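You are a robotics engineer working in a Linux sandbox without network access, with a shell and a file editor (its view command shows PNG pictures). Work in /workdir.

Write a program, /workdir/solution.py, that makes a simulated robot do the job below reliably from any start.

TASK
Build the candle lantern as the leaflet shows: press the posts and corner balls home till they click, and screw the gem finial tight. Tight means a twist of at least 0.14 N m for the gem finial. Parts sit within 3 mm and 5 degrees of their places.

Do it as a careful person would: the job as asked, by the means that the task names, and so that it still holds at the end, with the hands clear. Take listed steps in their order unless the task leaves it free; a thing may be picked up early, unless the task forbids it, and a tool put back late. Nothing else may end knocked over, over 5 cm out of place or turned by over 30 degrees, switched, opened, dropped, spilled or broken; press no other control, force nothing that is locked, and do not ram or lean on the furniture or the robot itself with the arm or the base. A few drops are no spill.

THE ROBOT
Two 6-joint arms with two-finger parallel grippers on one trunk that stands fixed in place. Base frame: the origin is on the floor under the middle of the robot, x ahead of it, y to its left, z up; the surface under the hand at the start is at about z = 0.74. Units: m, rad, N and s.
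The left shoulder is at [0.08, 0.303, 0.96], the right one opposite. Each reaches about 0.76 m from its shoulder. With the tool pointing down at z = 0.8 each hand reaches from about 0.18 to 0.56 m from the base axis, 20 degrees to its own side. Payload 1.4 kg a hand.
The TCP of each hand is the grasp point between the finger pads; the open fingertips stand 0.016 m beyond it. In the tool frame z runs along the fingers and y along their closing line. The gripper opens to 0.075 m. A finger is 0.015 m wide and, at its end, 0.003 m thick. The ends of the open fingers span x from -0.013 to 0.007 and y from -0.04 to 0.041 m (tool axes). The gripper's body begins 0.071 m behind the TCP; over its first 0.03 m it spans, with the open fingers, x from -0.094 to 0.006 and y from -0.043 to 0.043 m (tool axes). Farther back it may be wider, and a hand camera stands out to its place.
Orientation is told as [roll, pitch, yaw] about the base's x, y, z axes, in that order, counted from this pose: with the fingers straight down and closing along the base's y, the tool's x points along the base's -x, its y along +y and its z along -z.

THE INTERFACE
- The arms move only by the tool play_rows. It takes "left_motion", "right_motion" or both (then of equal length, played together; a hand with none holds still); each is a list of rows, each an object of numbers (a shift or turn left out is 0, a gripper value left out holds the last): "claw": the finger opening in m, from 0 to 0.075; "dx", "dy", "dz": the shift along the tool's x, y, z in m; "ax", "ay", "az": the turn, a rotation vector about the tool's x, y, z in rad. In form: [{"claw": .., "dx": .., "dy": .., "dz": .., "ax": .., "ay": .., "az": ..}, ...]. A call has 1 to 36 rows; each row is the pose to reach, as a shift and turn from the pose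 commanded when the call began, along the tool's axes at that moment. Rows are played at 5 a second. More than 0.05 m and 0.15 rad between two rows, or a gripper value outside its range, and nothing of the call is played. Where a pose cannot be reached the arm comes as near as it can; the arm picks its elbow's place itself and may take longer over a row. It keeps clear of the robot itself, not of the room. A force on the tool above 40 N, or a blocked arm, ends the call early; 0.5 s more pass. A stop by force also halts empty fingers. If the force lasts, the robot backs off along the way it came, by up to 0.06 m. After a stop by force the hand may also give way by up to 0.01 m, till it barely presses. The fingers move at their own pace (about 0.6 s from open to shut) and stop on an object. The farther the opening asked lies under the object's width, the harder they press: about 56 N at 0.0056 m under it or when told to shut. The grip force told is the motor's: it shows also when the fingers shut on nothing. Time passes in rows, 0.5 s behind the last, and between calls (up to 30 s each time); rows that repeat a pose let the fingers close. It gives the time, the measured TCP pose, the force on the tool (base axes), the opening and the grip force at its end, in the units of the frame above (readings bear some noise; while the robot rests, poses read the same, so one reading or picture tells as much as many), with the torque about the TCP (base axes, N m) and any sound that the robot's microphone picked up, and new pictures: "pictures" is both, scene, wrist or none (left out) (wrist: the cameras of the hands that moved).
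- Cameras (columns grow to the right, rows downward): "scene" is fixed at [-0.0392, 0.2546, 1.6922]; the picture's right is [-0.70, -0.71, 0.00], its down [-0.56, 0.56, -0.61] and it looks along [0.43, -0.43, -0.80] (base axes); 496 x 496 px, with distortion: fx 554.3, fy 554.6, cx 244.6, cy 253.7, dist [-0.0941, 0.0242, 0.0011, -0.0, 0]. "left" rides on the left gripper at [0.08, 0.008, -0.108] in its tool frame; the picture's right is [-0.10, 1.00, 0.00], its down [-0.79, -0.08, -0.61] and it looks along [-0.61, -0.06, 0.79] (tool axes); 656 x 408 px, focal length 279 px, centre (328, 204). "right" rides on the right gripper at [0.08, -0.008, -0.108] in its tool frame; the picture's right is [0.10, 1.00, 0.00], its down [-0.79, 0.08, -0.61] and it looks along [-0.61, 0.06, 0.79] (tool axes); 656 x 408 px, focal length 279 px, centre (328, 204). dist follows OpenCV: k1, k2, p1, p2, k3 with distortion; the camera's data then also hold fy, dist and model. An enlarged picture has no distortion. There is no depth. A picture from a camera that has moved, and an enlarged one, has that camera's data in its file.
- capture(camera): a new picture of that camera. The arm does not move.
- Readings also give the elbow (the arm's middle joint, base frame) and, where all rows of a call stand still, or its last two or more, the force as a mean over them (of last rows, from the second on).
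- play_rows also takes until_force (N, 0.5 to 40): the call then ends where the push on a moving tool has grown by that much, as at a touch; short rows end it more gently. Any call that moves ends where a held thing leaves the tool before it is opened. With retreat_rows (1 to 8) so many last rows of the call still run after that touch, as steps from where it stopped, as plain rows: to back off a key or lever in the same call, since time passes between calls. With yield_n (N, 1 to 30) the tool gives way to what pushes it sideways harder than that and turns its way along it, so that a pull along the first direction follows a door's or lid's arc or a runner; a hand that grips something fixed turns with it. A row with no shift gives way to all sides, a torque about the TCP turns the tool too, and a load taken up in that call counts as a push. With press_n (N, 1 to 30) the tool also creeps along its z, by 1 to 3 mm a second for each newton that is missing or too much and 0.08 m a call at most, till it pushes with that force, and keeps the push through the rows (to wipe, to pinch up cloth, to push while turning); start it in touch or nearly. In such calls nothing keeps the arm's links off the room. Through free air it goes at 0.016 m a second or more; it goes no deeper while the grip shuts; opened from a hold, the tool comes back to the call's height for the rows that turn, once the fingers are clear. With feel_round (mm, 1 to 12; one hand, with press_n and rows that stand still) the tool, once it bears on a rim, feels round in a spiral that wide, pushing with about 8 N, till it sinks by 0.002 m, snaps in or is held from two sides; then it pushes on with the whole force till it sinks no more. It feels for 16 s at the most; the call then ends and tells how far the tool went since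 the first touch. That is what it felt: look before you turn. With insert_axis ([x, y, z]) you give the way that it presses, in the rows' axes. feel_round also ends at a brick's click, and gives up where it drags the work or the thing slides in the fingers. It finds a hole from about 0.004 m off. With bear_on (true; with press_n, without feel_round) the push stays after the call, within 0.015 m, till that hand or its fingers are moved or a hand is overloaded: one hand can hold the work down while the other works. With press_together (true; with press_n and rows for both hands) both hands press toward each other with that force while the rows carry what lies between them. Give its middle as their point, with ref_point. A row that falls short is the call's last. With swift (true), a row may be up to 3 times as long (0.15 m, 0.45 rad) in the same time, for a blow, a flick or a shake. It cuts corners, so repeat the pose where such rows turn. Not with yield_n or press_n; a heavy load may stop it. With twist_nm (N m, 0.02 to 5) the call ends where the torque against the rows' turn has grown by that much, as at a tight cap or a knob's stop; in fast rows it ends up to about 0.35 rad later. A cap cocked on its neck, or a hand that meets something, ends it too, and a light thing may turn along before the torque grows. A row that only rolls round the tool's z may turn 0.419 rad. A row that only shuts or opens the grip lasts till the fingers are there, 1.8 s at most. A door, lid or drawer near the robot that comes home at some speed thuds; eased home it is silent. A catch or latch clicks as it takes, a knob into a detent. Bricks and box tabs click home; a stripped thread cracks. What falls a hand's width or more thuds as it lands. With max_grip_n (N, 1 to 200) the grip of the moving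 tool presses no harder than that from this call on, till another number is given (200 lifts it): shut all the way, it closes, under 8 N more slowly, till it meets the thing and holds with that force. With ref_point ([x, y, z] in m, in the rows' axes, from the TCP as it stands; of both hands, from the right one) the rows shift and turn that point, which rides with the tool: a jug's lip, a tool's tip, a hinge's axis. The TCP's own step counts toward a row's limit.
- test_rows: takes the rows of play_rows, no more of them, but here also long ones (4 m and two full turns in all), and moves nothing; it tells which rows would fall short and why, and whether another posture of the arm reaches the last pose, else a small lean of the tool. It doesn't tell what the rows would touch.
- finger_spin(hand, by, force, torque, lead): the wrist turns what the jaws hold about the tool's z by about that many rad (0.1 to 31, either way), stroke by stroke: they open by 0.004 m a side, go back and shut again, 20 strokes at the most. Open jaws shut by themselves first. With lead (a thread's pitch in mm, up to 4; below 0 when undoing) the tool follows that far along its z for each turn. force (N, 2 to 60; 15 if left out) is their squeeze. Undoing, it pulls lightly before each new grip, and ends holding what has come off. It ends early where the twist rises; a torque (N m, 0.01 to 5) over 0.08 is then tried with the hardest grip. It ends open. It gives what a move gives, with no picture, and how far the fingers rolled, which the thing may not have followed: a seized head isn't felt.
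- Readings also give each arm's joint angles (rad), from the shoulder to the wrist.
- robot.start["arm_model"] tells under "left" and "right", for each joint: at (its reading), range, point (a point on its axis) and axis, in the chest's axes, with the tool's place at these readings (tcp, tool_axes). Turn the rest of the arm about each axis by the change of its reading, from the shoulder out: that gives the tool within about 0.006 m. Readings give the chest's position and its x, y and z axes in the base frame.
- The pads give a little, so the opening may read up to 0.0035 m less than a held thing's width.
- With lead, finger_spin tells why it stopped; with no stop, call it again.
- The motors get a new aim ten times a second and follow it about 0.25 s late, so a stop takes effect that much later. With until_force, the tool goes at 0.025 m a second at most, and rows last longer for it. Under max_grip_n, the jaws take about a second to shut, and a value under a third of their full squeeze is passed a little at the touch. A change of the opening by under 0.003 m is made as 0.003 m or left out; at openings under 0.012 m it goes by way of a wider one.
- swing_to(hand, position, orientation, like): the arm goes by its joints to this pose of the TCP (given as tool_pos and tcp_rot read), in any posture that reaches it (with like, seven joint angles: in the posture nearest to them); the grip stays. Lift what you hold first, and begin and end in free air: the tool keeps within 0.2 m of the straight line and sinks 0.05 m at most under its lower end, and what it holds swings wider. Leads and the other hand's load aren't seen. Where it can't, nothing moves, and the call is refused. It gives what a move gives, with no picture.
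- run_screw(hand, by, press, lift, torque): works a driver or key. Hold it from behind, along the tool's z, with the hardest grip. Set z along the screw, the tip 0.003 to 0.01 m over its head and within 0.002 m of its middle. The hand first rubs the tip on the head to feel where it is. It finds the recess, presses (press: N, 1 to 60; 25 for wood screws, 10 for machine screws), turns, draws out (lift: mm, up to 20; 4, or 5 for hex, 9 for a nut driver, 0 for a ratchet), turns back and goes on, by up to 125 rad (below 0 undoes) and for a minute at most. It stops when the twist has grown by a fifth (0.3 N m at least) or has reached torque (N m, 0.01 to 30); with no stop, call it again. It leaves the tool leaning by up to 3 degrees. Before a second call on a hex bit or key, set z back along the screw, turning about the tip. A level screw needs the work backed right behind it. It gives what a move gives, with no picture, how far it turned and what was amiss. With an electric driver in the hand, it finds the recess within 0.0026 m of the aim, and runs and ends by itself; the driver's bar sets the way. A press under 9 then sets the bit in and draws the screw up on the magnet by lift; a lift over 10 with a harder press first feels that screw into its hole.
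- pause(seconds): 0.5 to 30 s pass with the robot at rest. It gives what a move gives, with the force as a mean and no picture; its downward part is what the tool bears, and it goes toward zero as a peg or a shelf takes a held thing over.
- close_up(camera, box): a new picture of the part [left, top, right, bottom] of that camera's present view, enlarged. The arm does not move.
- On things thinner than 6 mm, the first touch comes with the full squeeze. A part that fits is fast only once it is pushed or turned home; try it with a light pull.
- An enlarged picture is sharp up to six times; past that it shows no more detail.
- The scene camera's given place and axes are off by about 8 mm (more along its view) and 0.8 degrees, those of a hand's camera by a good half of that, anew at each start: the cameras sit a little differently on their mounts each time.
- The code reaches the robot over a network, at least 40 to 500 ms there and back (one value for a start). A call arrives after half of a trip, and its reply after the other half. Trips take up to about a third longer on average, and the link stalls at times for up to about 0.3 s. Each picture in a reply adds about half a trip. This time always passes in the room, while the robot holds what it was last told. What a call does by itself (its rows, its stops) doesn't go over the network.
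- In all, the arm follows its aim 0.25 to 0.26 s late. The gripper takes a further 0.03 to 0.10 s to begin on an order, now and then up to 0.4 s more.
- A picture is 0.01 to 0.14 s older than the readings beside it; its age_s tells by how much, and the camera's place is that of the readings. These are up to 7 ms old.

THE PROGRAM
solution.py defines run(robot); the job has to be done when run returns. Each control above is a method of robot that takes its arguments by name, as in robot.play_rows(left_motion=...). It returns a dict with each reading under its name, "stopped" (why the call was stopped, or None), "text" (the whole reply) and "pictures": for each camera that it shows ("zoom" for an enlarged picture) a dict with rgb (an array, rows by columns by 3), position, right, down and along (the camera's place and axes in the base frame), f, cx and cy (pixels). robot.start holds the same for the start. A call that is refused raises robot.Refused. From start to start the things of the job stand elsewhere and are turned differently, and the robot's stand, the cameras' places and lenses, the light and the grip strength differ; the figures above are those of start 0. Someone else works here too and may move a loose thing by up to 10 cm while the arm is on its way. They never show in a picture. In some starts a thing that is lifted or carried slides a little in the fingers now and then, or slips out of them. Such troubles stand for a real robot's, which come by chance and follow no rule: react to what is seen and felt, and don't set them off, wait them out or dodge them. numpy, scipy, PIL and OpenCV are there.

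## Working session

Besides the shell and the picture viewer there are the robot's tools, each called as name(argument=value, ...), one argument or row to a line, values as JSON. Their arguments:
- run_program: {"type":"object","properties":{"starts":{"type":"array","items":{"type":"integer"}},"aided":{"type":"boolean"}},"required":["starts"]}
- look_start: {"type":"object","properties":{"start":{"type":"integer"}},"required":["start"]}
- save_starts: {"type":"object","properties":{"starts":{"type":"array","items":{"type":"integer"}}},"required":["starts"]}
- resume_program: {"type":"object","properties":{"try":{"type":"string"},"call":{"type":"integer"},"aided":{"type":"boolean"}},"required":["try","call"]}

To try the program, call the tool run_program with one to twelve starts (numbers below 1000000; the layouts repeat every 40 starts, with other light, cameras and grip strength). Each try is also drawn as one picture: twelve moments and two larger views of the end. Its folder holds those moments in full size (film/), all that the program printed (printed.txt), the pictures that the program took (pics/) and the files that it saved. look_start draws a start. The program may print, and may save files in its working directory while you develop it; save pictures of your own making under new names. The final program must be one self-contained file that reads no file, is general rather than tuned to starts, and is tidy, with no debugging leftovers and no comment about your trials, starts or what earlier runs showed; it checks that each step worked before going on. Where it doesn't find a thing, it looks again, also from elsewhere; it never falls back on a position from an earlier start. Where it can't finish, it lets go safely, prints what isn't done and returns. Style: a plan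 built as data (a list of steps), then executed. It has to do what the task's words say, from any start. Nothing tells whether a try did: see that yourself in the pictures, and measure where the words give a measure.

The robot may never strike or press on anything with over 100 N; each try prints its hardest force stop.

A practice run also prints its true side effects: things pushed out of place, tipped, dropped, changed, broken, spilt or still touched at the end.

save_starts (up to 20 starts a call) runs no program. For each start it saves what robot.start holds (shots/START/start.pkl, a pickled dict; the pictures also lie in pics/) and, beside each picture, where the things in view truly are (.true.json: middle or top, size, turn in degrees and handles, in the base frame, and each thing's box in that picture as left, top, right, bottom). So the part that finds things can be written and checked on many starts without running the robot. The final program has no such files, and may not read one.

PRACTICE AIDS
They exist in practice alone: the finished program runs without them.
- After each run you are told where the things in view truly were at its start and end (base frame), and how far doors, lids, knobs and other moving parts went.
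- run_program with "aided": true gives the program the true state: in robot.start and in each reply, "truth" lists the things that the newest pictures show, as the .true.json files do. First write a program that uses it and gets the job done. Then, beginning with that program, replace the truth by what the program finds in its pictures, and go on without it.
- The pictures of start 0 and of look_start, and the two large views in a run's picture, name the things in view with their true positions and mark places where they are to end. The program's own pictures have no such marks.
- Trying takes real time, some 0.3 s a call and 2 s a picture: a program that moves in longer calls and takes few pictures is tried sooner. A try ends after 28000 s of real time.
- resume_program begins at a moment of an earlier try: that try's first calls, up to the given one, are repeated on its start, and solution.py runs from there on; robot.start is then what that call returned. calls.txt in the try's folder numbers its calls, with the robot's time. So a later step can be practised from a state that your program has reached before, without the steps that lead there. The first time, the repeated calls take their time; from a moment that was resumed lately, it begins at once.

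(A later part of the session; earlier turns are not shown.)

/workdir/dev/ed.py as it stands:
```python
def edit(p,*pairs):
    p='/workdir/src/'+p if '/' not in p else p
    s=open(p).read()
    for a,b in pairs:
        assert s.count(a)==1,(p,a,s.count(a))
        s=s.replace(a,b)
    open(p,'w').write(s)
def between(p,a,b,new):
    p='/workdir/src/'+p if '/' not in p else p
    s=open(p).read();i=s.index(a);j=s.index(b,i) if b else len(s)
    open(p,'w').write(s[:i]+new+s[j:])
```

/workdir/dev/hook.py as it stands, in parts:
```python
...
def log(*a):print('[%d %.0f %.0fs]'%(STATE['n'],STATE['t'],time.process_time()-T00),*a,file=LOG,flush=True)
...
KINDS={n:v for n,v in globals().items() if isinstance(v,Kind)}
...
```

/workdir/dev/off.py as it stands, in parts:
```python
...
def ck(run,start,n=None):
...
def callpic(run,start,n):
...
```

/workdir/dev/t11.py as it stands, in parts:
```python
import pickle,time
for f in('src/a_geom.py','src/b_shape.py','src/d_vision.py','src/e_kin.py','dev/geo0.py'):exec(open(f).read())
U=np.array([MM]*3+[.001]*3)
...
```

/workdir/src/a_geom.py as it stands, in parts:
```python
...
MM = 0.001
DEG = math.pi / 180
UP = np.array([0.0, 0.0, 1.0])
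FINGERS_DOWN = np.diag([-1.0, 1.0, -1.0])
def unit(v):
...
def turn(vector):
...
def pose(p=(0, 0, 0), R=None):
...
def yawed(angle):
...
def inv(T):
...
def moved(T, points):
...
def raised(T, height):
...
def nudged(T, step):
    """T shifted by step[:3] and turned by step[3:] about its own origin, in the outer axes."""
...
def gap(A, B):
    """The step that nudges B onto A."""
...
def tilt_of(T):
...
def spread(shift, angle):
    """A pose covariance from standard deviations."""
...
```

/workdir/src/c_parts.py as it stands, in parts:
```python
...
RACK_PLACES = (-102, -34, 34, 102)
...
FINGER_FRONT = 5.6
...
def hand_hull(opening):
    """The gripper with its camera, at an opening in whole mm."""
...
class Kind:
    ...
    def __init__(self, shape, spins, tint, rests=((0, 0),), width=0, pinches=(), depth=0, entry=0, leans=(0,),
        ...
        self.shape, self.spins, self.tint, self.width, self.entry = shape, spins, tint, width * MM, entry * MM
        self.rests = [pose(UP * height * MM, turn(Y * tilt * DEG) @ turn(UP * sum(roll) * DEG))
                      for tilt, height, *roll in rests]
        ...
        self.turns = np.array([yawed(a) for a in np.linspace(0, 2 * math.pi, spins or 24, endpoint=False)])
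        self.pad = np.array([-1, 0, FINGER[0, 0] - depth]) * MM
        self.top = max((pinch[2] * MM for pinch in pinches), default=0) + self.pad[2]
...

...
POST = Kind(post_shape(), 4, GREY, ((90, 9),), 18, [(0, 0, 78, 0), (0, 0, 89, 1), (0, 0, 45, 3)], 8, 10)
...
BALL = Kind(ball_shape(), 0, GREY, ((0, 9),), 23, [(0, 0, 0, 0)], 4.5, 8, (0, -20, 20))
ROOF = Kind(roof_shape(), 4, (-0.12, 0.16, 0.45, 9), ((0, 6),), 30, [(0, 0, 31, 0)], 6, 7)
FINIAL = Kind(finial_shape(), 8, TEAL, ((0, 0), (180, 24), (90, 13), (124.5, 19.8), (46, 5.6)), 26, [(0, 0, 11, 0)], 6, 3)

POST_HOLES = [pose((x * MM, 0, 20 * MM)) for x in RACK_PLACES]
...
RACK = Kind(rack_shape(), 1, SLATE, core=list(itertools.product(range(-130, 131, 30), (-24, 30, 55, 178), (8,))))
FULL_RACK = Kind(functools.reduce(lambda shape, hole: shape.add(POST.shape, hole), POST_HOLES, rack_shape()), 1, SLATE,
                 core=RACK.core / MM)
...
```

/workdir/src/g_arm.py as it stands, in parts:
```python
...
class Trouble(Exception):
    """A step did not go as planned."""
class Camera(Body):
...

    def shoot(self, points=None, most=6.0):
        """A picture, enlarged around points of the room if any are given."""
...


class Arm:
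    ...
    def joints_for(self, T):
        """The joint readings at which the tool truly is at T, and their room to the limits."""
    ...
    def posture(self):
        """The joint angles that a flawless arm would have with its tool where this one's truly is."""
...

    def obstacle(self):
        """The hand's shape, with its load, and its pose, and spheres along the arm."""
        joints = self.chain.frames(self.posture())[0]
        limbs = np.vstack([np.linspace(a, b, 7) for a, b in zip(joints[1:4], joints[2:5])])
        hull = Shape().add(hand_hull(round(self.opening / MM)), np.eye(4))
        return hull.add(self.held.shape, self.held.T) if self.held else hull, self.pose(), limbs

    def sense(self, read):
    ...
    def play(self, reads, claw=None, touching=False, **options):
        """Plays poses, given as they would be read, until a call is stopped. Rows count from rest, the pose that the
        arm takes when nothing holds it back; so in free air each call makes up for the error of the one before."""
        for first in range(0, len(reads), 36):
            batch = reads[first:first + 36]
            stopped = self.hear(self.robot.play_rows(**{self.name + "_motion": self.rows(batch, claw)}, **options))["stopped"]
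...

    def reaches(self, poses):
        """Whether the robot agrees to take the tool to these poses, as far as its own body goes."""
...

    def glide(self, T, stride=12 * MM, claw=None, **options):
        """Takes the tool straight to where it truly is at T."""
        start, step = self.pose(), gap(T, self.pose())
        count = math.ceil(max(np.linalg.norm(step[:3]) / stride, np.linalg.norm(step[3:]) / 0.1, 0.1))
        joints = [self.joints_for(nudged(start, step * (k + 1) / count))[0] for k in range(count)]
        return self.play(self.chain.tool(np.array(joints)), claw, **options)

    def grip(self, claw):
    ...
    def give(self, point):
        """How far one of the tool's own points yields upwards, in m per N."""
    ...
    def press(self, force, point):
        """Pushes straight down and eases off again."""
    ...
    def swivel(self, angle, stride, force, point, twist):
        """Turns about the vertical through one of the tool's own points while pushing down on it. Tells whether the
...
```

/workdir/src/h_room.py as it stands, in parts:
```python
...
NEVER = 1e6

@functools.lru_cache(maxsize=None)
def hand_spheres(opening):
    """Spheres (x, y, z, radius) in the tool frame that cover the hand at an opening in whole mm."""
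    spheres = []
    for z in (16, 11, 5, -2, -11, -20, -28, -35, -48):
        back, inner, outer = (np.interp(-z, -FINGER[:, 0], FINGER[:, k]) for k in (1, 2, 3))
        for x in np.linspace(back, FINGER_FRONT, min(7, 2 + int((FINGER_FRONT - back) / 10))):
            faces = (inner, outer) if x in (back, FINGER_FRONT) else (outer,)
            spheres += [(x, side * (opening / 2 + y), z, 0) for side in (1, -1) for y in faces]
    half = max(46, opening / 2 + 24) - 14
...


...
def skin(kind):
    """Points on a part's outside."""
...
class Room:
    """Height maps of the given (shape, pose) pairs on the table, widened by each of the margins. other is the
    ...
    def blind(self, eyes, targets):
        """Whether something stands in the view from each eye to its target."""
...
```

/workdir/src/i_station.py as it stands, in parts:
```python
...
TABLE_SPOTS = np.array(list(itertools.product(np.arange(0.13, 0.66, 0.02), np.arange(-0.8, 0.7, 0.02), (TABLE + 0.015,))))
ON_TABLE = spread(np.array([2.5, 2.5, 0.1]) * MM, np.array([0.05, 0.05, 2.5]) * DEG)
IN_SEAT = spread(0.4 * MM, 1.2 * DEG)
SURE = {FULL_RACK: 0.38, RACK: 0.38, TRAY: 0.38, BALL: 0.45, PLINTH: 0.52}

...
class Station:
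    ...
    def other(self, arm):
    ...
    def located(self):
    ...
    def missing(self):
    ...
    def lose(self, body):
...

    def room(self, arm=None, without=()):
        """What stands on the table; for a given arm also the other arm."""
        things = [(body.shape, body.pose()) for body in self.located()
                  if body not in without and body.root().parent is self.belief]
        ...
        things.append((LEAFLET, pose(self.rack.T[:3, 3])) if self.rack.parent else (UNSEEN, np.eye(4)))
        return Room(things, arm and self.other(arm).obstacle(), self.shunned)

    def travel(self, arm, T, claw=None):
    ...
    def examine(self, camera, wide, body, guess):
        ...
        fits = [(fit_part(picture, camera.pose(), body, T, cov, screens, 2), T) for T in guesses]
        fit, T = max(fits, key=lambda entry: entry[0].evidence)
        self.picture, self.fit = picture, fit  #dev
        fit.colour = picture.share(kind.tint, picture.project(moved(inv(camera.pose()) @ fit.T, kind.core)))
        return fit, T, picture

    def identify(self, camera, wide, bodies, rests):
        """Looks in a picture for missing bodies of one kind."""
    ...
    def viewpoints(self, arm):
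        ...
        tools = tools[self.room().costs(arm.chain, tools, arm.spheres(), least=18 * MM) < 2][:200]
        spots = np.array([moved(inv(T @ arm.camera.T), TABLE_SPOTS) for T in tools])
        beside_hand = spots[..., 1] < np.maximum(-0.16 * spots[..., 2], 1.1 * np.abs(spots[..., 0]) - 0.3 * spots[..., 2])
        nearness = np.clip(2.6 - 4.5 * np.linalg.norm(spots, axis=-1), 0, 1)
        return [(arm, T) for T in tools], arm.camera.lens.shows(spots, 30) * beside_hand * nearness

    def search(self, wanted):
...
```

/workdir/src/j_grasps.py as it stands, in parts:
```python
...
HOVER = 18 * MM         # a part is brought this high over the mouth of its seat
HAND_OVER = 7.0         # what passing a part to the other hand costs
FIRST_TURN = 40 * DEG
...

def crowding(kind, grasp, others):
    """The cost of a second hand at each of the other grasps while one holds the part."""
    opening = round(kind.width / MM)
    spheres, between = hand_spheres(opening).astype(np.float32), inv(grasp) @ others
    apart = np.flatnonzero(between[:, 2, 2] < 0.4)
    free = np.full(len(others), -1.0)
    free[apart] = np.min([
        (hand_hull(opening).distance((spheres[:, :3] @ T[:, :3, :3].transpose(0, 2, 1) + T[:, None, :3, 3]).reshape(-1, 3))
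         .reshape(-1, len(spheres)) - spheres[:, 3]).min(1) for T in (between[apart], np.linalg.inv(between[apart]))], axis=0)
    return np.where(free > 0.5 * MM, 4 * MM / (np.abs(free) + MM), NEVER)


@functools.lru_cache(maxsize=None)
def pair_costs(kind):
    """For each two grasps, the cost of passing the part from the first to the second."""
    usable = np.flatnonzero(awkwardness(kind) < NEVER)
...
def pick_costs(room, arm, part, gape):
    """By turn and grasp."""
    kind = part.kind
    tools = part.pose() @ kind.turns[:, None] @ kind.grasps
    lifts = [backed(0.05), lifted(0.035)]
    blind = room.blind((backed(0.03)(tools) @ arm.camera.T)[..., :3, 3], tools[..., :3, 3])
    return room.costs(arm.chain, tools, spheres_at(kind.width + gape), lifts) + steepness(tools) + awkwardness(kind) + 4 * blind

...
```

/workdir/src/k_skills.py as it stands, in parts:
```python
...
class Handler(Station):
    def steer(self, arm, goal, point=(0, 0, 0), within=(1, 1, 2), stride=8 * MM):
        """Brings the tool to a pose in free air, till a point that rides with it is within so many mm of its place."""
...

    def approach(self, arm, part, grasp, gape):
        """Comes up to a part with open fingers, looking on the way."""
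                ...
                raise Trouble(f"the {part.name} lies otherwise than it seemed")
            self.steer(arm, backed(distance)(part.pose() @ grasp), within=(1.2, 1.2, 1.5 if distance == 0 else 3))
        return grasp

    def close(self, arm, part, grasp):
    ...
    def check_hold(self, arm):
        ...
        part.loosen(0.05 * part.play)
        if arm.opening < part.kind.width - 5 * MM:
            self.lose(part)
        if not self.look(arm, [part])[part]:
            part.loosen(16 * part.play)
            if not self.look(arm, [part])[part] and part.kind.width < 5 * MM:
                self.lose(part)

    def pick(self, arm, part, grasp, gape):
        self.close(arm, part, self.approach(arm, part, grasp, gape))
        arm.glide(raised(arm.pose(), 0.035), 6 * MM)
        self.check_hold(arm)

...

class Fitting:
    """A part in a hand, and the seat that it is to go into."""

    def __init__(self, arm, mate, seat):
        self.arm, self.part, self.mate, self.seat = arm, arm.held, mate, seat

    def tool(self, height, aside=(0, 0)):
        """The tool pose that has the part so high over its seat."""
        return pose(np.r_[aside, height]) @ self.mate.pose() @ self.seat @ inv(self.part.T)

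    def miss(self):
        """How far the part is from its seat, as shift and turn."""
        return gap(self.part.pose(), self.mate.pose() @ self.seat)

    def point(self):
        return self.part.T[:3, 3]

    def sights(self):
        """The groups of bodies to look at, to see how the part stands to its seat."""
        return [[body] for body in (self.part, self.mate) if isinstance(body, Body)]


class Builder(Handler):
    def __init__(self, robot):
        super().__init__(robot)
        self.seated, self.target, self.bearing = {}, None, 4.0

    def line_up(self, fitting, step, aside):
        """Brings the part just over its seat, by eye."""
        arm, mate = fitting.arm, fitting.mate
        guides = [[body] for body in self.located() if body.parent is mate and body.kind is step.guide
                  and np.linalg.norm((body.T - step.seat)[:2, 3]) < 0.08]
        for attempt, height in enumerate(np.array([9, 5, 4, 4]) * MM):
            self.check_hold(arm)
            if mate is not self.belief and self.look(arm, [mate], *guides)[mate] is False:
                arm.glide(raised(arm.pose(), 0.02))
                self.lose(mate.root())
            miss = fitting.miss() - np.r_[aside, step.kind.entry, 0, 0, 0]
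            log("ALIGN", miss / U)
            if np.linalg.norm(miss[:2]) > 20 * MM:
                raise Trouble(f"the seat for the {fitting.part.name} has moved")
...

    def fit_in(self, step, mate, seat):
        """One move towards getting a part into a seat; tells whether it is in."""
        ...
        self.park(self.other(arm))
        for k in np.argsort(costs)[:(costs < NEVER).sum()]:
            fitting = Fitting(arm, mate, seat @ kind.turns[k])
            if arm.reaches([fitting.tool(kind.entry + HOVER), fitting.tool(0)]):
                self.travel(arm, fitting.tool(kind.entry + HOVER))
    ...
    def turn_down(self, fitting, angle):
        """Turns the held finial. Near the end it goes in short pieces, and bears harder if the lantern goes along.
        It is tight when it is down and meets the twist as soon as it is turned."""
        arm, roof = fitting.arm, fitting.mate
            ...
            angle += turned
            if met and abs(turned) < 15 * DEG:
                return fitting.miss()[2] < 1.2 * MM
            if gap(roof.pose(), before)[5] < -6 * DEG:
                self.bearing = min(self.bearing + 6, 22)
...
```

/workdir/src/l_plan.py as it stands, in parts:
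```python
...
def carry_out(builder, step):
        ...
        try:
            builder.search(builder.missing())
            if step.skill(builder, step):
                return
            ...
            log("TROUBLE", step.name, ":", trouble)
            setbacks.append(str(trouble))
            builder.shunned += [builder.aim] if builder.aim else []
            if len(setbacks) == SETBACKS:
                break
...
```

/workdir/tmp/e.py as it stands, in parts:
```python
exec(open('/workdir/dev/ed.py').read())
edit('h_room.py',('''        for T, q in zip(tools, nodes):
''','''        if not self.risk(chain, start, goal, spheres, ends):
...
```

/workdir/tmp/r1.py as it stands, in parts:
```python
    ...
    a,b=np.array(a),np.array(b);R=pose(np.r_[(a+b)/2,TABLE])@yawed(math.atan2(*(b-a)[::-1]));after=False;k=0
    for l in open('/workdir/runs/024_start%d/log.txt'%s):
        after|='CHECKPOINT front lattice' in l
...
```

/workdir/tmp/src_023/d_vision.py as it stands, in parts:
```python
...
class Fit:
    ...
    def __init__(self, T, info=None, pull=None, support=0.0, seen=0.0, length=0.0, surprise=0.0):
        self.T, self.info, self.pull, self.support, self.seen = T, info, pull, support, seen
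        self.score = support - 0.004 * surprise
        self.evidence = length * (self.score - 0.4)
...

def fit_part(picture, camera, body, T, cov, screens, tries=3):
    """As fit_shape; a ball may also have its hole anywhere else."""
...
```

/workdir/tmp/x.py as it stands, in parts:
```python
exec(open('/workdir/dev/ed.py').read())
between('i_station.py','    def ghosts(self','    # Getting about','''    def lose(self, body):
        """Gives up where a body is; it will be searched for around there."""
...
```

```bash
cd /workdir; cp -r src tmp/src_024; python - <<'E'
exec(open('/workdir/dev/ed.py').read())
between('c_parts.py','    s = Shape(6).box((-143, 150)','def tray_shape','''    s = Shape(6).box((-142, 149), (-29, 188), (0, 8), ribs=0).box((149, 155), (-29, 187), (0, 35), 0.3, 0, 0.3)
    s.box((-123.5, 123.5), (-15, 15), (8, 20), 0.7)
    for x, side in itertools.product(RACK_PLACES, (1, -1)):
        s.box((x + 2.2 * side, x + 10 * side)[::side], (75, 164), (8, 24.5), 0.5, 0.1)
    return s


''')
E
cat > tmp/r2.py <<'E'
exec(open('/workdir/dev/off.py').read())
import re
for run,s in [(24,s) for s in(0,2,4,5,6,7)]+[(23,s) for s in (1,2,3,4,5,6)]:
    L=open('/workdir/runs/%03d_start%d/log.txt'%(run,s)).read()
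    for m in list(re.finditer(r'\[(\d+) .*examine rack sup ([\d.]+) seen ([\d.]+) col ([\d.]+)',L))[:3]:
        n=int(m[1])
        calls=[l.split() for l in open('/workdir/runs/%03d_start%d/calls.txt'%(run,s)) if l[0].isdigit()]
        n=max(int(c[0]) for c in calls if c[3]=='capture' and int(c[0])<=n)
        d=callpic(run,s,n);pic=Picture(d,np.percentile(np.mean(d['rgb'],2),75));C=pic.read_pose
        out=[]
        for sc,g in sightings(pic,C,FULL_RACK,FULL_RACK.rests,lambda p:np.ones(len(p),bool))[:2]:
            sight=moved(g,FULL_RACK.middle)-C[:3,3];cov=spread(2*MM+.02*FULL_RACK.radius,(.05,.05,.1));cov[:3,:3]+=np.outer(sight,sight)*(.05**2)
            f=fit_shape([pic],C,FULL_RACK.shape,g,cov,(),2)
            for dx in(0,-68,68):
                h=fit_shape([pic],C,FULL_RACK.shape,f.T@pose((dx*MM,0,0)),spread(3*MM,.7*DEG),(),2) if dx else f
                ps=[fit_shape([pic],C,POST.shape,h.T@q,spread(1.5*MM,1.2*DEG),(),1) for q in POST_HOLES]
                out.append('   %.2f dx%d sup %.2f seen %.2f ev %.0f | '%(sc,dx,h.support,h.seen,h.evidence)+' '.join('%.2f/%.1f'%(p.support,p.seen) for p in ps))
            break
        print(run,s,n,m.groups()[1:]);print('\n'.join(out))
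E
python tmp/r2.py
```

```text
24 0 8 ('0.69', '0.55', '1.00')
   0.49 dx0 sup 0.69 seen 0.56 ev 157 | 0.53/0.8 0.47/0.9 0.51/0.7 0.00/0.0
   0.49 dx-68 sup 0.42 seen 0.75 ev 15 | 0.20/0.8 0.53/0.8 0.47/0.9 0.51/0.7
   0.49 dx68 sup 0.55 seen 0.36 ev 51 | 0.47/0.9 0.51/0.7 0.00/0.0 0.00/0.0
24 2 8 ('0.32', '0.69', '0.76')
   0.45 dx0 sup 0.29 seen 0.69 ev -93 | 0.08/0.8 0.11/0.8 0.63/0.8 0.59/0.5
   0.45 dx-68 sup 0.16 seen 0.83 ev -229 | 0.10/0.8 0.08/0.8 0.10/0.8 0.61/0.8
   0.45 dx68 sup 0.34 seen 0.50 ev -33 | 0.10/0.8 0.62/0.8 0.59/0.5 0.00/0.0
24 2 8 ('0.15', '0.39', '0.72')
   0.45 dx0 sup 0.29 seen 0.69 ev -93 | 0.08/0.8 0.11/0.8 0.63/0.8 0.59/0.5
   0.45 dx-68 sup 0.16 seen 0.83 ev -229 | 0.10/0.8 0.08/0.8 0.10/0.8 0.61/0.8
   0.45 dx68 sup 0.34 seen 0.50 ev -33 | 0.10/0.8 0.62/0.8 0.59/0.5 0.00/0.0
24 2 8 ('0.13', '0.14', '0.81')
   0.45 dx0 sup 0.29 seen 0.69 ev -93 | 0.08/0.8 0.11/0.8 0.63/0.8 0.59/0.5
   0.45 dx-68 sup 0.16 seen 0.83 ev -229 | 0.10/0.8 0.08/0.8 0.10/0.8 0.61/0.8
   0.45 dx68 sup 0.34 seen 0.50 ev -33 | 0.10/0.8 0.62/0.8 0.59/0.5 0.00/0.0
24 4 8 ('0.44', '0.59', '0.84')
   0.42 dx0 sup 0.45 seen 0.65 ev 24 | 0.19/0.8 0.52/1.0 0.44/0.8 0.38/0.2
   0.42 dx-68 sup 0.31 seen 0.82 ev -63 | 0.04/0.8 0.18/0.8 0.53/1.0 0.43/0.8
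   0.42 dx68 sup 0.72 seen 0.44 ev 118 | 0.53/1.0 0.43/0.8 0.38/0.2 0.00/0.0
24 5 8 ('0.55', '0.68', '0.91')
   0.58 dx0 sup 0.55 seen 0.68 ev 106 | 0.44/0.8 0.49/0.8 0.51/0.8 0.39/0.2
   0.58 dx-68 sup 0.33 seen 0.84 ev -62 | 0.07/0.8 0.45/0.8 0.49/0.8 0.51/0.8
   0.58 dx68 sup 0.45 seen 0.48 ev 27 | 0.49/0.8 0.51/0.8 0.38/0.2 0.00/0.0
24 6 8 ('0.35', '0.68', '0.63')
   0.40 dx0 sup 0.33 seen 0.60 ev -62 | 0.15/0.8 0.22/0.9 0.20/0.8 0.24/0.1
   0.40 dx-68 sup 0.19 seen 0.78 ev -163 | 0.17/0.8 0.18/0.8 0.18/0.9 0.20/0.8
   0.40 dx68 sup 0.38 seen 0.41 ev -27 | 0.27/0.8 0.22/0.8 0.25/0.2 0.00/0.0
24 6 8 ('0.05', '0.28', '0.61')
   0.40 dx0 sup 0.33 seen 0.60 ev -62 | 0.15/0.8 0.22/0.9 0.20/0.8 0.24/0.1
   0.40 dx-68 sup 0.19 seen 0.78 ev -163 | 0.17/0.8 0.18/0.8 0.18/0.9 0.20/0.8
   0.40 dx68 sup 0.38 seen 0.41 ev -27 | 0.27/0.8 0.22/0.8 0.25/0.2 0.00/0.0
24 6 13 ('0.32', '0.23', '0.89')
   0.39 dx0 sup 0.13 seen 0.67 ev -167 | 0.09/0.8 0.12/0.7 0.11/0.7 0.13/0.7
   0.39 dx-68 sup 0.10 seen 0.68 ev -186 | 0.04/0.8 0.10/0.8 0.12/0.7 0.11/0.7
   0.39 dx68 sup 0.10 seen 0.66 ev -167 | 0.11/0.7 0.11/0.7 0.13/0.7 0.11/0.8
24 7 8 ('0.47', '0.60', '0.61')
   0.43 dx0 sup 0.67 seen 0.46 ev 95 | 0.58/1.0 0.44/0.8 0.38/0.2 0.00/0.0
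   0.43 dx-68 sup 0.41 seen 0.67 ev -7 | 0.17/0.8 0.52/1.0 0.46/0.8 0.44/0.3
   0.43 dx68 sup 0.54 seen 0.27 ev 32 | 0.43/0.8 0.45/0.3 0.00/0.0 0.00/0.0
24 7 22 ('0.08', '0.57', '0.78')
   0.32 dx0 sup 0.10 seen 0.83 ev -282 | 0.09/0.8 0.06/0.8 0.08/0.8 0.01/0.8
   0.32 dx-68 sup 0.06 seen 0.81 ev -293 | 0.24/0.8 0.09/0.8 0.06/0.8 0.08/0.8
   0.32 dx68 sup 0.07 seen 0.83 ev -321 | 0.06/0.8 0.08/0.8 0.02/0.8 0.10/0.8
24 7 22 ('0.10', '0.23', '0.72')
   0.32 dx0 sup 0.10 seen 0.83 ev -282 | 0.09/0.8 0.06/0.8 0.08/0.8 0.01/0.8
   0.32 dx-68 sup 0.06 seen 0.81 ev -293 | 0.24/0.8 0.09/0.8 0.06/0.8 0.08/0.8
   0.32 dx68 sup 0.07 seen 0.83 ev -321 | 0.06/0.8 0.08/0.8 0.02/0.8 0.10/0.8
23 1 8 ('0.51', '0.78', '0.79')
   0.56 dx0 sup 0.51 seen 0.78 ev 95 | 0.58/0.8 0.61/0.8 0.56/0.8 0.40/0.8
   0.56 dx-68 sup 0.45 seen 0.71 ev 41 | 0.10/0.5 0.58/0.8 0.61/0.8 0.56/0.8
   0.56 dx68 sup 0.45 seen 0.79 ev 45 | 0.61/0.8 0.57/0.8 0.40/0.8 0.20/0.8
23 2 8 ('0.32', '0.69', '0.74')
   0.44 dx0 sup 0.21 seen 0.68 ev -142 | 0.10/0.8 0.07/0.8 0.62/0.8 0.49/0.4
   0.44 dx-68 sup 0.13 seen 0.84 ev -247 | 0.09/0.8 0.09/0.8 0.07/0.8 0.62/0.8
   0.44 dx68 sup 0.31 seen 0.50 ev -69 | 0.06/0.8 0.62/0.8 0.61/0.5 0.00/0.0
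23 2 8 ('0.10', '0.49', '0.64')
   0.44 dx0 sup 0.21 seen 0.68 ev -142 | 0.10/0.8 0.07/0.8 0.62/0.8 0.49/0.4
   0.44 dx-68 sup 0.13 seen 0.84 ev -247 | 0.09/0.8 0.09/0.8 0.07/0.8 0.62/0.8
   0.44 dx68 sup 0.31 seen 0.50 ev -69 | 0.06/0.8 0.62/0.8 0.61/0.5 0.00/0.0
23 2 8 ('0.16', '0.16', '0.61')
   0.44 dx0 sup 0.21 seen 0.68 ev -142 | 0.10/0.8 0.07/0.8 0.62/0.8 0.49/0.4
   0.44 dx-68 sup 0.13 seen 0.84 ev -247 | 0.09/0.8 0.09/0.8 0.07/0.8 0.62/0.8
   0.44 dx68 sup 0.31 seen 0.50 ev -69 | 0.06/0.8 0.62/0.8 0.61/0.5 0.00/0.0
23 3 8 ('0.56', '0.66', '0.84')
   0.49 dx0 sup 0.54 seen 0.66 ev 96 | 0.44/0.8 0.43/0.8 0.49/0.8 0.32/0.2
   0.49 dx-68 sup 0.37 seen 0.83 ev -26 | 0.08/0.8 0.44/0.8 0.43/0.8 0.50/0.8
   0.49 dx68 sup 0.44 seen 0.46 ev 20 | 0.43/0.8 0.49/0.8 0.30/0.2 0.00/0.0
23 4 8 ('0.45', '0.59', '0.84')
   0.41 dx0 sup 0.45 seen 0.64 ev 25 | 0.20/0.8 0.55/1.0 0.46/0.8 0.40/0.2
   0.41 dx-68 sup 0.31 seen 0.82 ev -65 | 0.04/0.8 0.21/0.8 0.54/1.0 0.44/0.7
   0.41 dx68 sup 0.72 seen 0.45 ev 119 | 0.54/1.0 0.46/0.8 0.40/0.2 0.00/0.0
23 5 8 ('0.54', '0.68', '0.91')
   0.59 dx0 sup 0.54 seen 0.68 ev 102 | 0.46/0.8 0.48/0.8 0.52/0.8 0.34/0.2
   0.59 dx-68 sup 0.34 seen 0.84 ev -54 | 0.07/0.8 0.45/0.8 0.48/0.8 0.51/0.8
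   0.59 dx68 sup 0.47 seen 0.48 ev 35 | 0.48/0.8 0.51/0.8 0.35/0.2 0.00/0.0
23 6 8 ('0.31', '0.71', '0.66')
   0.41 dx0 sup 0.39 seen 0.57 ev -21 | 0.16/0.8 0.44/0.8 0.48/0.8 0.00/0.0
   0.41 dx-68 sup 0.22 seen 0.77 ev -128 | 0.18/0.8 0.16/0.8 0.39/0.9 0.48/0.8
   0.41 dx68 sup 0.58 seen 0.39 ev 25 | 0.45/0.8 0.52/0.8 0.00/0.0 0.00/0.0
23 6 8 ('0.05', '0.28', '0.69')
   0.41 dx0 sup 0.39 seen 0.57 ev -21 | 0.16/0.8 0.44/0.8 0.48/0.8 0.00/0.0
   0.41 dx-68 sup 0.22 seen 0.77 ev -128 | 0.18/0.8 0.16/0.8 0.39/0.9 0.48/0.8
   0.41 dx68 sup 0.58 seen 0.39 ev 25 | 0.45/0.8 0.52/0.8 0.00/0.0 0.00/0.0
23 6 15 ('0.13', '0.65', '0.86')
   0.51 dx0 sup 0.14 seen 0.74 ev -229 | 0.24/0.8 0.12/0.8 0.02/0.8 0.07/0.8
   0.51 dx-68 sup 0.15 seen 0.74 ev -227 | 0.14/0.8 0.24/0.8 0.13/0.8 0.03/0.8
   0.51 dx68 sup 0.09 seen 0.74 ev -269 | 0.11/0.8 0.02/0.8 0.07/0.8 0.04/0.8
```

```bash
cd /workdir; python - <<'E'
exec(open('/workdir/dev/ed.py').read())
edit('c_parts.py',
("self.pad = np.array([-1, 0,","self.pad = np.array([-2, 0,"),
("(46, 5.6)), 26, [","(46, 5.6)), 27.5, ["))
edit('d_vision.py',
("""        self.T, self.info, self.pull, self.support, self.seen = T, info, pull, support, seen
""","""        self.T, self.info, self.pull, self.support, self.seen, self.length = T, info, pull, support, seen, length
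"""))
between('d_vision.py','def fit_part(',None,'''def hole_score(picture, camera, holed, blank):
    """How well the edges of a ball's hole show, less the unevenness of the flat around it."""
    ring = np.array([(r * math.cos(a), r * math.sin(a), -8) for r in (5.2, 6.2, 7.2) for a in np.arange(24) * 15 * DEG])
    flat = picture.sample(picture.project(moved(inv(camera) @ holed.T, ring * MM))).mean(1)
    gain = (holed.support * holed.length - blank.support * blank.length) / max(holed.length - blank.length, 20)
    return gain - 1.5 * min(flat.std() / flat.mean(), 0.15)


def fit_part(picture, camera, body, T, cov, screens, tries=3):
    """As fit_shape; a ball may also have its hole anywhere else."""
    fit = blank = fit_shape([picture], camera, body.shape, T, cov, screens, tries)
    if getattr(body, "kind", None) is not BALL or fit.seen < 0.3:
        return fit
    sight, options = unit(camera[:3, 3] - T[:3, 3]), []
    if sight @ T[:3, 2] < -0.2:
        swing = Rotation.align_vectors([UP if sight[2] > 0.4 else sight], [T[:3, 2]])[0].as_matrix()
        blank = fit_shape([picture], camera, body.shape, pose(T[:3, 3], swing @ T[:3, :3]), cov, screens, tries)
        hidden = fit.length < blank.length + 20
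        options.append((0.25 if hidden else hole_score(picture, camera, fit, blank) + 0.12, fit))
    for there in ball_attitudes(picture, camera, max(fit, blank, key=lambda entry: entry.evidence).T):
        holed = fit_shape([picture], camera, body.shape, there, spread(0.5 * MM, 4 * DEG), screens, 1)
        options.append((hole_score(picture, camera, holed, blank), holed))
    return max(options + [(0.24, blank)], key=lambda option: option[0])[1]
''')
edit('h_room.py',
("""    for z in (16, 11, 5, -2, -11, -20, -28, -35, -48):
""","""    for z in (16, 13, 10, 7, 3, -3, -11, -20, -28, -35, -48):
"""),
("""        for x in np.linspace(back, FINGER_FRONT, min(7, 2 + int((FINGER_FRONT - back) / 10))):
            faces = (inner, outer) if x in (back, FINGER_FRONT) else (outer,)
""","""        for x in np.linspace(back, 7, min(7, 2 + int((7 - back) / 12))):
            faces = (inner, outer) if x in (back, 7) else (outer,)
"""))
between('j_grasps.py','def crowding(','@functools.lru_cache(maxsize=None)\ndef pair_costs','''def crowding(kind, grasp, others):
    """The cost of a second hand at each of the other grasps while one holds the part; either may open and back off."""
    hull, between = hand_hull(round(kind.width / MM - 1)), inv(grasp) @ others
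    free = np.where(between[:, 2, 2] < 0.4, 1.0, 0.0)
    for gape, back in ((-MM, 0), (GAPE, 0), (GAPE / 2, 0), (GAPE, 10 * MM)):
        spheres = (spheres_at(kind.width + gape) - (0, 0, back, 0)).astype(np.float32)
        for ways in (between, np.linalg.inv(between)):
            clear = free > 1.5 * MM
            points = spheres[:, :3] @ ways[clear, :3, :3].transpose(0, 2, 1) + ways[clear, None, :3, 3]
            apart = hull.distance(points.reshape(-1, 3)).reshape(-1, len(spheres)) - spheres[:, 3]
            free[clear] = np.minimum(free[clear], apart.min(1))
    return np.where(free > 1.5 * MM, 14 * MM / (np.abs(free) + MM), NEVER)


''')
E
cat > tmp/c1.py <<'E'
exec(open('/workdir/dev/off.py').read())
print(len(hand_spheres(23)))
for n in('BALL','FINIAL','POST','PANE','CANDLE','CUP','ROOF','FRAME'):
    k=KINDS[n];t=time.time();c=pair_costs(k)-HAND_OVER-awkwardness(k);ok=c<1000
    free=14/c[ok]-1
    print(n,'%.1fs'%(time.time()-t),'usable',(awkwardness(k)<NEVER).sum(),len(k.grasps),'pairs',ok.sum(),np.percentile(free,[10,50,90,100]) if ok.any() else'', 'rows with any',ok.any(1).sum())
E
python tmp/c1.py
```

```text
172
BALL 2.4s usable 90 90 pairs 346 [1.59 1.95 2.31 2.88] rows with any 56
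FINIAL 0.3s usable 30 30 pairs 114 [1.81 2.66 3.91 4.35] rows with any 20
POST 3.4s usable 73 90 pairs 1564 [ 5.54 13.42 23.8  28.  ] rows with any 67
PANE 1.6s usable 78 150 pairs 1982 [ 3.06 12.6  23.95 31.72] rows with any 70
CANDLE 1.7s usable 60 60 pairs 826 [ 2.85  6.62 11.01 13.28] rows with any 60
CUP 0.5s usable 30 30 pairs 260 [ 3.31  9.35 13.91 15.87] rows with any 30
ROOF 0.0s usable 14 30 pairs 0  rows with any 0
FRAME 4.0s usable 64 120 pairs 2400 [11.85 43.95 52.   54.39] rows with any 64
```

```bash
cd /workdir; python - <<'E'
exec(open('/workdir/dev/ed.py').read())
edit('j_grasps.py',("HAND_OVER = 7.0 ","HAND_OVER = 6.0 "))
s=open('src/j_grasps.py').read()
s+='''

def lookouts(rooms, arm, points, facing, screen, rng):
    """Tool poses from which the arm's camera sees the points, if it can along facing and past the screen (shape,
    pose), the best first."""
    count, camera, middle = 6000, arm.camera, points.mean(0)
    spots = camera.lens.rays(rng.uniform((90, 70), (570, 320), (count, 2))) * rng.uniform(0.19, 0.36, (count, 1))
    tools = np.tile(np.eye(4), (count, 1, 1))
    tools[:, :3, :3] = Rotation.from_euler("xyz", rng.uniform((-0.9, -1.7, -3.2), (0.9, 1.7, 3.2), (count, 3))).as_matrix() @ FINGERS_DOWN
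    tools[:, :3, 3] = middle - np.einsum("nij,nj->ni", tools[:, :3, :3], moved(camera.T, spots))
    tools = tools[arm.chain.solve(tools)[1] > 0.15]
    eyes = (tools @ camera.T)[:, :3, 3]
    costs = (12 * (1 - camera.covers(tools, points).mean(1)) + 6 * (1 - np.abs(unit(eyes - middle) @ facing))
             + 8 * np.linalg.norm(eyes - middle, axis=1) + 6 * rooms[0].blind(eyes, middle))
    best = np.argsort(costs)[:150]
    costs = costs[best] + sum(room.costs(arm.chain, tools[best], spheres_at(14 * MM), least=22 * MM) for room in rooms) / 2
    shape, place = screen
    costs += [6 * shape.hides(moved(inv(place), eye), moved(inv(place), points)).mean() for eye in eyes[best]]
    log("LOOKOUTS", len(tools), np.sort(costs)[:4])
    return [tools[best[k]] for k in np.argsort(costs)[:6] if costs[k] < 14]
'''
open('src/j_grasps.py','w').write(s)

edit('g_arm.py',
('''    def shoot(self, points=None''','''    def covers(self, tools, points):
        """Whether each point shows beside the fingers, for each tool pose."""
        views = np.linalg.inv(tools @ self.T)
        spots = points @ views[:, :3, :3].transpose(0, 2, 1) + views[:, None, :3, 3]
        across, down, ahead = np.moveaxis(spots, -1, 0)
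        return self.lens.shows(spots, 30) & (down < np.maximum(-0.16 * ahead, 1.1 * np.abs(across) - 0.3 * ahead))

    def shoot(self, points=None'''),
('''    def obstacle(self):
        """The hand's shape, with its load, and its pose, and spheres along the arm."""
        joints = self.chain.frames(self.posture())[0]
''','''    def obstacle(self, T):
        """For the tool at T: the hand's shape with its load, its pose, and spheres along the arm."""
        joints = self.chain.frames(self.chain.solve(T)[0])[0]
'''),
("if self.held else hull, self.pose(), limbs","if self.held else hull, T, limbs"),
('''        for first in range(0, len(reads), 36):
''','''        lead = gap(reads[0], self.rest)
        count = math.ceil(max(np.linalg.norm(lead[:3]) / 0.045, np.linalg.norm(lead[3:]) / 0.14))
        reads = [nudged(self.rest, lead * k / count) for k in range(1, count)] + list(reads)
        for first in range(0, len(reads), 36):
'''),
('''    def glide(self, T, stride=12 * MM, claw=None, **options):
        """Takes the tool straight to where it truly is at T."""
        start, step = self.pose(), gap(T, self.pose())
        count = math.ceil(max(np.linalg.norm(step[:3]) / stride, np.linalg.norm(step[3:]) / 0.1, 0.1))
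        joints = [self.joints_for(nudged(start, step * (k + 1) / count))[0] for k in range(count)]
        return self.play(self.chain.tool(np.array(joints)), claw, **options)
''','''    def glide(self, T, stride=12 * MM, via=(), touching=False):
        """Takes the tool in straight lines to where it truly is at T."""
        joints = []
        for start, end in itertools.pairwise([self.pose(), *via, T]):
            step = gap(end, start)
            count = math.ceil(max(np.linalg.norm(step[:3]) / stride, np.linalg.norm(step[3:]) / 0.1, 0.1))
            joints += [self.joints_for(nudged(start, step * (k + 1) / count))[0] for k in range(count)]
        return self.play(self.chain.tool(np.array(joints)), touching=touching)
'''))

edit('i_station.py',
("SURE = {FULL_RACK: 0.38, RACK: 0.38,","SURE = {FULL_RACK: 0.46, RACK: 0.45,"),
('''    def room(self, arm=None, without=()):
        """What stands on the table; for a given arm also the other arm."""
''','''    def room(self, arm=None, without=(), other_at=None):
        """What stands on the table; for a given arm also the other arm, where it is or with its tool at a pose."""
'''),
("        return Room(things, arm and self.other(arm).obstacle(), self.shunned)",
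"""        other = arm and self.other(arm)
        return Room(things, other and other.obstacle(other.pose() if other_at is None else other_at), self.shunned)"""),
('''        fit, T = max(fits, key=lambda entry: entry[0].evidence)
''','''        fit, T = max(fits, key=lambda entry: entry[0].evidence)
        if kind is FULL_RACK:   # the posts stand in a row, so the fit may be off by one of them
            fits += [(fit_part(picture, camera.pose(), body, fit.T @ step, spread(3 * MM, 0.7 * DEG), screens, 2), T @ step)
                     for step in (pose(X * side * np.diff(RACK_PLACES)[0] * MM) for side in (1, -1))]
            fit, T = max(fits, key=lambda entry: entry[0].evidence)
'''),
('''        spots = np.array([moved(inv(T @ arm.camera.T), TABLE_SPOTS) for T in tools])
        beside_hand = spots[..., 1] < np.maximum(-0.16 * spots[..., 2], 1.1 * np.abs(spots[..., 0]) - 0.3 * spots[..., 2])
        nearness = np.clip(2.6 - 4.5 * np.linalg.norm(spots, axis=-1), 0, 1)
        return [(arm, T) for T in tools], arm.camera.lens.shows(spots, 30) * beside_hand * nearness
''','''        distances = np.linalg.norm(TABLE_SPOTS - (tools @ arm.camera.T)[:, None, :3, 3], axis=-1)
        return [(arm, T) for T in tools], arm.camera.covers(tools, TABLE_SPOTS) * np.clip(2.6 - 4.5 * distances, 0, 1)
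'''))

between('k_skills.py','    def steer(','    def approach(','''    def steer(self, arm, goal, point=(0, 0, 0), within=(1, 1, 2), stride=8 * MM, hop=0):
        """Brings the tool to a pose in free air, till a point that rides with it is within so many mm of its place, and
        tells how far off it is. With a hop it comes from above, so that the joints need not reverse to go on down."""
        aim = goal
        for _ in range(4):
            if arm.glide(aim, stride, [raised(aim, hop)] if hop else []):
                raise Trouble(f"the {arm.name} hand was stopped ({arm.reply['stopped']})")
            miss = moved(goal, point) - moved(arm.pose(), point)
            close = np.abs(miss) < np.array(within) * MM
            if close.all() or np.linalg.norm(miss) > 8 * MM:
                break
            aim = pose(-miss * np.where(close, 1, 0.15)) @ goal
        return np.linalg.norm(miss)

''')
edit('k_skills.py',
('''            self.steer(arm, backed(distance)(part.pose() @ grasp), within=(1.2, 1.2, 1.5 if distance == 0 else 3))
        return grasp
''','''            within = (1.5, 1.5, 3) if distance else (0.8, 0.8, 1) if part.parent in self.arms else (1.2, 1.2, 1.5)
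            miss = self.steer(arm, backed(distance)(part.pose() @ grasp), within=within)
        if miss > 3 * MM:
            arm.glide(backed(far)(planned))
            raise Trouble(f"the fingers do not get round the {part.name}")
        return grasp
'''),
('''        kind = part.kind
        arm.grip(0)
        if not -4.5 * MM < arm.opening - kind.width < 2.5 * MM:
''','''        kind = part.kind
        widest = (part.parent.opening if part.parent in self.arms else kind.width) + MM
        arm.grip(0)
        if not kind.narrowest < arm.opening < widest:
'''),
('''        if arm.opening < part.kind.width - 5 * MM:
            self.lose(part)
        if not self.look(arm, [part])[part]:
            part.loosen(16 * part.play)
            if not self.look(arm, [part])[part] and part.kind.width < 5 * MM:
                self.lose(part)
''','''        if arm.opening < 0.75 * part.kind.narrowest:
            self.lose(part)
        if not self.look(arm, [part])[part]:
            part.loosen(16 * part.play)
            self.look(arm, [part])
'''),
('''        self.close(arm, part, self.approach(arm, part, grasp, gape))
        arm.glide(raised(arm.pose(), 0.035), 6 * MM)
''','''        height = max(0.035, part.kind.entry + HOVER) if part.parent is self.plinth else 0.035
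        self.close(arm, part, self.approach(arm, part, grasp, gape))
        arm.glide(raised(arm.pose(), height), 6 * MM)
'''))
edit('c_parts.py',("        self.rests = [pose(","        self.narrowest = max(self.width - 3.5 * MM, MM)     # the least that the soft pads read when they hold it\n        self.rests = [pose("))

between('k_skills.py','class Fitting:','    def fit_in(','''class Fitting:
    """A part in a hand, the seat that it is to go into, and the bodies beside the seat that guide it."""

    def __init__(self, arm, mate, seat, guides=()):
        self.arm, self.part, self.mate, self.seat, self.guides = arm, arm.held, mate, seat, list(guides)
        self.viewers = [arm]

    def tool(self, height, aside=(0, 0)):
        """The tool pose that has the part so high over its seat."""
        return pose(np.r_[aside, height]) @ self.mate.pose() @ self.seat @ inv(self.part.T)

    def miss(self):
        """How far the part is from its seat, as shift and turn."""
        return gap(self.part.pose(), self.mate.pose() @ self.seat)

    def point(self):
        return self.part.T[:3, 3]


class Builder(Handler):
    def __init__(self, robot):
        super().__init__(robot)
        self.seated, self.target, self.bearing, self.resisted = {}, None, 4.0, False

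    def watch(self, fitting):
        """Has the free hand's camera look on from the side."""
        arm, part, entry = fitting.arm, fitting.part, fitting.part.kind.entry
        viewer = self.other(arm)
        points = np.vstack([moved(fitting.tool(height) @ part.T, skin(part.kind)[:8]) for height in (entry + 6 * MM, entry / 2)])
        rooms = [self.room(viewer, other_at=fitting.tool(height)) for height in (entry + HOVER, 0)]
        facing = part.pose()[:3, 1] if part.kind.deep else unit(arm.pose()[:3, 1] * (1, 1, 0))
        for T in lookouts(rooms, viewer, points, facing, (arm.shape, arm.pose()), self.rng):
            if viewer.reaches([T]):
                self.travel(viewer, T, None if viewer.opening < 20 * MM else 14 * MM)
                self.aim = arm.chain, arm.pose()
                return fitting.viewers.append(viewer)

    def survey(self, fitting):
        """Looks how the held part stands to its seat; tells whether the seat is still there."""
        mate, seen = fitting.mate, []
        self.check_hold(fitting.arm)
        for viewer in fitting.viewers if mate is not self.belief else ():
            seen.append(self.look(viewer, [mate], *([guide] for guide in fitting.guides))[mate])
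            if viewer is not fitting.arm:
                self.look(viewer, [fitting.part])
        return any(seen) or False not in seen

    def line_up(self, fitting, step, aside):
        """Brings the part just over its seat, by eye."""
        arm, within = fitting.arm, 0.7 * step.within / MM
        for attempt in range(4):
            if not self.survey(fitting):
                arm.glide(raised(arm.pose(), 0.02))
                self.lose(fitting.mate.root())
            miss = fitting.miss() - np.r_[aside, step.kind.entry, 0, 0, 0]
            log("ALIGN", miss / U)
            if np.linalg.norm(miss[:2]) > 20 * MM:
                raise Trouble(f"the seat for the {fitting.part.name} has moved")
            if attempt and np.linalg.norm(miss[:2]) < step.within and np.linalg.norm(miss[3:]) < 1.2 * DEG:
                return
            self.steer(arm, fitting.tool(step.kind.entry + 6 * MM, aside), fitting.point(), (within, within, 4), 5 * MM, 9 * MM)

    def lower(self, fitting, height, aside):
        """Takes the part down to a height over its seat, or till it bears; tells how high it then is."""
        arm = fitting.arm
        for _ in range(20):
            before = fitting.miss()[2]
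            goal = max(height, before - np.clip(12 * arm.give(fitting.point()), 10 * MM, 24 * MM))
            arm.glide(fitting.tool(goal, aside), 5 * MM, touching=True)
            if goal == height or before - fitting.miss()[2] < 3 * MM:
                break
        if fitting.miss()[2] > height + 3 * MM:
            arm.press(7, fitting.point())
        log("DOWN", fitting.miss() / U)
        return fitting.miss()[2]

    def insert(self, fitting, step):
        """Takes the part into the mouth of its seat, trying a little aside where it stands on the rim."""
        entry = step.kind.entry
        for attempt in range(7):
            aside = turn(UP * 2.4 * attempt)[:2, 0] * min(max(attempt - 2, 0), 3) * 0.6 * MM
            if len(fitting.viewers) == 1 and attempt == (0 if step.kind.deep else 2):
                self.watch(fitting)
            self.line_up(fitting, step, aside)
            if self.lower(fitting, max(entry - 9 * MM, -2 * MM), aside) < max(entry - 3.5 * MM, entry / 2):
                return
            self.survey(fitting)
            fitting.arm.glide(fitting.tool(entry + 12 * MM), 5 * MM)
        raise Trouble(f"the {fitting.part.name} does not go in")

    def set_in(self, fitting, step):
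        """Takes the part all the way down, and presses it home if it is one that clicks."""
        arm, kind = fitting.arm, step.kind
        for height in (0.6 * kind.entry, 0.2 * kind.entry, -2 * MM, -2 * MM) if kind.deep else (-2 * MM,):
            if fitting.miss()[2] > max(height, 0) + 2 * MM:
                if kind.deep:
                    self.survey(fitting)
                self.lower(fitting, height, fitting.miss()[:2] * (not kind.deep))
        for force in step.pushes:
            if not arm.sounds and fitting.miss()[2] < 6 * MM:
                arm.press(force, fitting.point())
                log("PUSHED", force, fitting.miss() / U, arm.sounds)
        self.survey(fitting)
        log("IN", fitting.miss() / U)
        if not (arm.sounds or kind.deep) and (step.pushes or fitting.miss()[2] > 2.8 * MM):
            arm.glide(fitting.tool(kind.entry + HOVER), 6 * MM)
            fitting.part.loosen(spread(0, 8 * DEG) if kind is BALL else fitting.part.play)
            raise Trouble(f"the {fitting.part.name} does not go home")
        if kind is FINIAL:
            arm.swivel(-FIRST_TURN, 0.1, self.bearing, fitting.point(), TWIST)
            fitting.seat = fitting.seat @ yawed(fitting.miss()[5])

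    def release(self, fitting, fast):
        """Lets the part go and looks whether it sits in its seat, unless it is fast there."""
        arm, part, mate = fitting.arm, fitting.part, fitting.mate
        self.let_go(arm)
        if mate is self.belief:
            part.put(mate, fitting.seat, 2 * ON_TABLE, ON_TABLE)
            return self.look(arm, [part])[part] or self.lose(part)
        part.put(mate, fitting.seat, IN_SEAT if fast else spread(1.2 * MM, 1.5 * DEG), IN_SEAT)
        mate.root().loosen(0.1 * ON_TABLE)
        seen = [self.look(viewer, [mate], [part])[part] for viewer in fitting.viewers]
        log("SEATED", seen, fitting.miss() / U)
        if False in seen and not any(seen) and not fast:
            self.lose(part)
        if not fast and (np.linalg.norm(fitting.miss()[:3]) > 4.5 * MM or tilt_of(inv(fitting.seat) @ part.T) > 7 * DEG):
            raise Trouble(f"the {part.name} does not sit in its seat")
        part.expect(mate, fitting.seat, [0.5 * MM] * 3 + [DEG, DEG, 1 if part.kind is FINIAL else DEG])

''')
edit('k_skills.py',
('''        for k in np.argsort(costs)[:(costs < NEVER).sum()]:
            fitting = Fitting(arm, mate, seat @ kind.turns[k])
''','''        guides = [body for body in self.located() if body.parent is mate and body.kind is step.guide
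                  and np.linalg.norm((body.T - seat)[:2, 3]) < 0.08]
        for k in np.argsort(costs)[:(costs < NEVER).sum()]:
            fitting = Fitting(arm, mate, seat @ kind.turns[k], guides)
'''),
('''            if met and abs(turned) < 15 * DEG:
                return fitting.miss()[2] < 1.2 * MM
''','''            again, self.resisted = self.resisted, met
            if met and again and abs(turned) < 15 * DEG:
                return fitting.miss()[2] < 1.2 * MM
'''),
("It is tight when it is down and meets the twist as soon as it is turned.","It is tight when it is down, has met the twist, and meets it again as soon as it is turned on."))
edit('c_parts.py',("        self.narrowest =","        self.deep = entry > 50                              # it slides a long way down between guides\n        self.narrowest ="))
edit('l_plan.py',("            setbacks.append(str(trouble))\n","            setbacks += [str(trouble)] * (4 if builder.missing() and missing else 1)\n"),
("        try:\n            builder.search(builder.missing())","        missing = builder.missing()\n        try:\n            builder.search(missing)"),
("len(setbacks) == SETBACKS","len(setbacks) >= SETBACKS"))
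E
grep -n "glide(" src/*.py | grep -E "claw|options"; dev/build.sh m2
```

```text
2307 solution.py
```

```bash
cd /workdir; for s in 0 2 4 5 6 7; do tail -1 runs/024_start$s/log.txt | cut -c1-40; done; ls -la --time-style=full-iso runs/024_start5/ | head -12; grep CHECKPOINT runs/024_start6/log.txt | sed -n 7,12p
```

```text
[1711 2275 440s] play_rows r 8 [  77.63 
[2490 3673 622s] play_rows l 17 [  19.93
[341 411 115s] play_rows r 23 [ 349.26  
[1293 1705 259s] play_rows r 26 [387.58 
[828 1133 251s] play_rows r 18 [ 39.32 1
[1021 1143 225s]     pane 3 plinth [ 342
total 10076
drwxr-xr-x  5 agent agent    4096 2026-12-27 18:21:23.247839392 +0000 .
drwxr-xr-x 42 agent agent    4096 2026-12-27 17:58:21.303901453 +0000 ..
-rw-r--r--  1 agent agent   28415 1970-01-01 00:00:00.000000000 +0000 calls.txt
-rw-r--r--  1 agent agent  432519 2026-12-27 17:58:16.367901675 +0000 ck0004.pkl
-rw-r--r--  1 agent agent  437316 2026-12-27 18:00:35.467895428 +0000 ck0065.pkl
-rw-r--r--  1 agent agent  434531 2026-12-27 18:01:41.280045625 +0000 ck0131.pkl
-rw-r--r--  1 agent agent  434238 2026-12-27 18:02:50.673473155 +0000 ck0221.pkl
-rw-r--r--  1 agent agent  434265 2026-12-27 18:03:32.659933203 +0000 ck0262.pkl
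-rw-r--r--  1 agent agent  434284 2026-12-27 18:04:52.387883890 +0000 ck0354.pkl
-rw-r--r--  1 agent agent  434313 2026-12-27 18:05:44.637626811 +0000 ck0412.pkl
-rw-r--r--  1 agent agent  434333 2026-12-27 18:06:59.514978822 +0000 ck0495.pkl
[328 424 91s] CHECKPOINT near right post
[377 482 100s] CHECKPOINT mirror pane at the back
[413 525 107s] CHECKPOINT left lattice pane
[454 571 114s] CHECKPOINT right lattice pane
[506 625 122s] CHECKPOINT front lattice pane
```

```bash
cd /workdir; cat > tmp/w1.py <<'E'
exec(open('/workdir/dev/off.py').read())
log=print
for st in(6,5):
  L=open('/workdir/runs/024_start%d/log.txt'%st).read()
  for step in PLAN[7:11]+PLAN[3:4]+PLAN[12:13]:
    n=int(re.search(r'\[(\d+) [^\n]*CHECKPOINT '+step.name,L)[1]);S=ck(24,st,n)
    mate=S.bodies[step.mate];there=mate.pose()@step.seat;k=step.kind
    part=[b for b in S.located() if b.kind is k and b not in S.seated.values()][0]
    best=min(((c.min(),i,np.unravel_index(c.argmin(),c.shape)) for i,arm in enumerate(S.arms) for c in[place_costs(S.room(without=[part]),arm,k,there,k.grasps)+awkwardness(k)]))
    arm=S.arms[best[1]];part.put(arm,inv(k.grasps[best[2][1]]),IN_SEAT);arm.held=part
    f=Fitting(arm,mate,step.seat@k.turns[best[2][0]]);arm.sense(arm.chain.tool(arm.joints_for(f.tool(k.entry+HOVER))[0]));arm.opening=k.width
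    v=S.other(arm);v.reaches=lambda T:True
    def travel(a,T,c):
        e=(T@a.camera.T)[:3,3]-part.pose()[:3,3];print('   ',step.name,a.name,'tool',T[:3,3],'z',T[:3,2],'eye',e,'facing %.2f'%abs(unit(e)@part.pose()[:3,1]))
    S.travel=travel;t=time.time();S.watch(f);print('   %.1fs'%(time.time()-t))
E
python tmp/w1.py
```

```text
LOOKOUTS 655 [1000003.69 1000003.91 1000003.97 1000004.03]
   0.4s
LOOKOUTS 809 [1000002.43 1000002.54 1000002.62 1000002.68]
   0.4s
LOOKOUTS 587 [1000002.58 1000002.59 1000002.66 1000002.66]
   0.4s
LOOKOUTS 754 [1000003.37 1000003.7  1000003.83 1000004.24]
   0.4s
LOOKOUTS 809 [1000003.28 1000003.31 1000003.37 1000003.45]
   0.4sTraceback (most recent call last):
  File "/workdir/tmp/w1.py", line 6, in <module>
    n=int(re.search(r'\[(\d+) [^\n]*CHECKPOINT '+step.name,L)[1]);S=ck(24,st,n)
          ~~~~~~~~~~~~~~~~~~~~~~~~~~~~~~~~~~~~~~~~~~~~~~~~~~~^^^
TypeError: 'NoneType' object is not subscriptable
```

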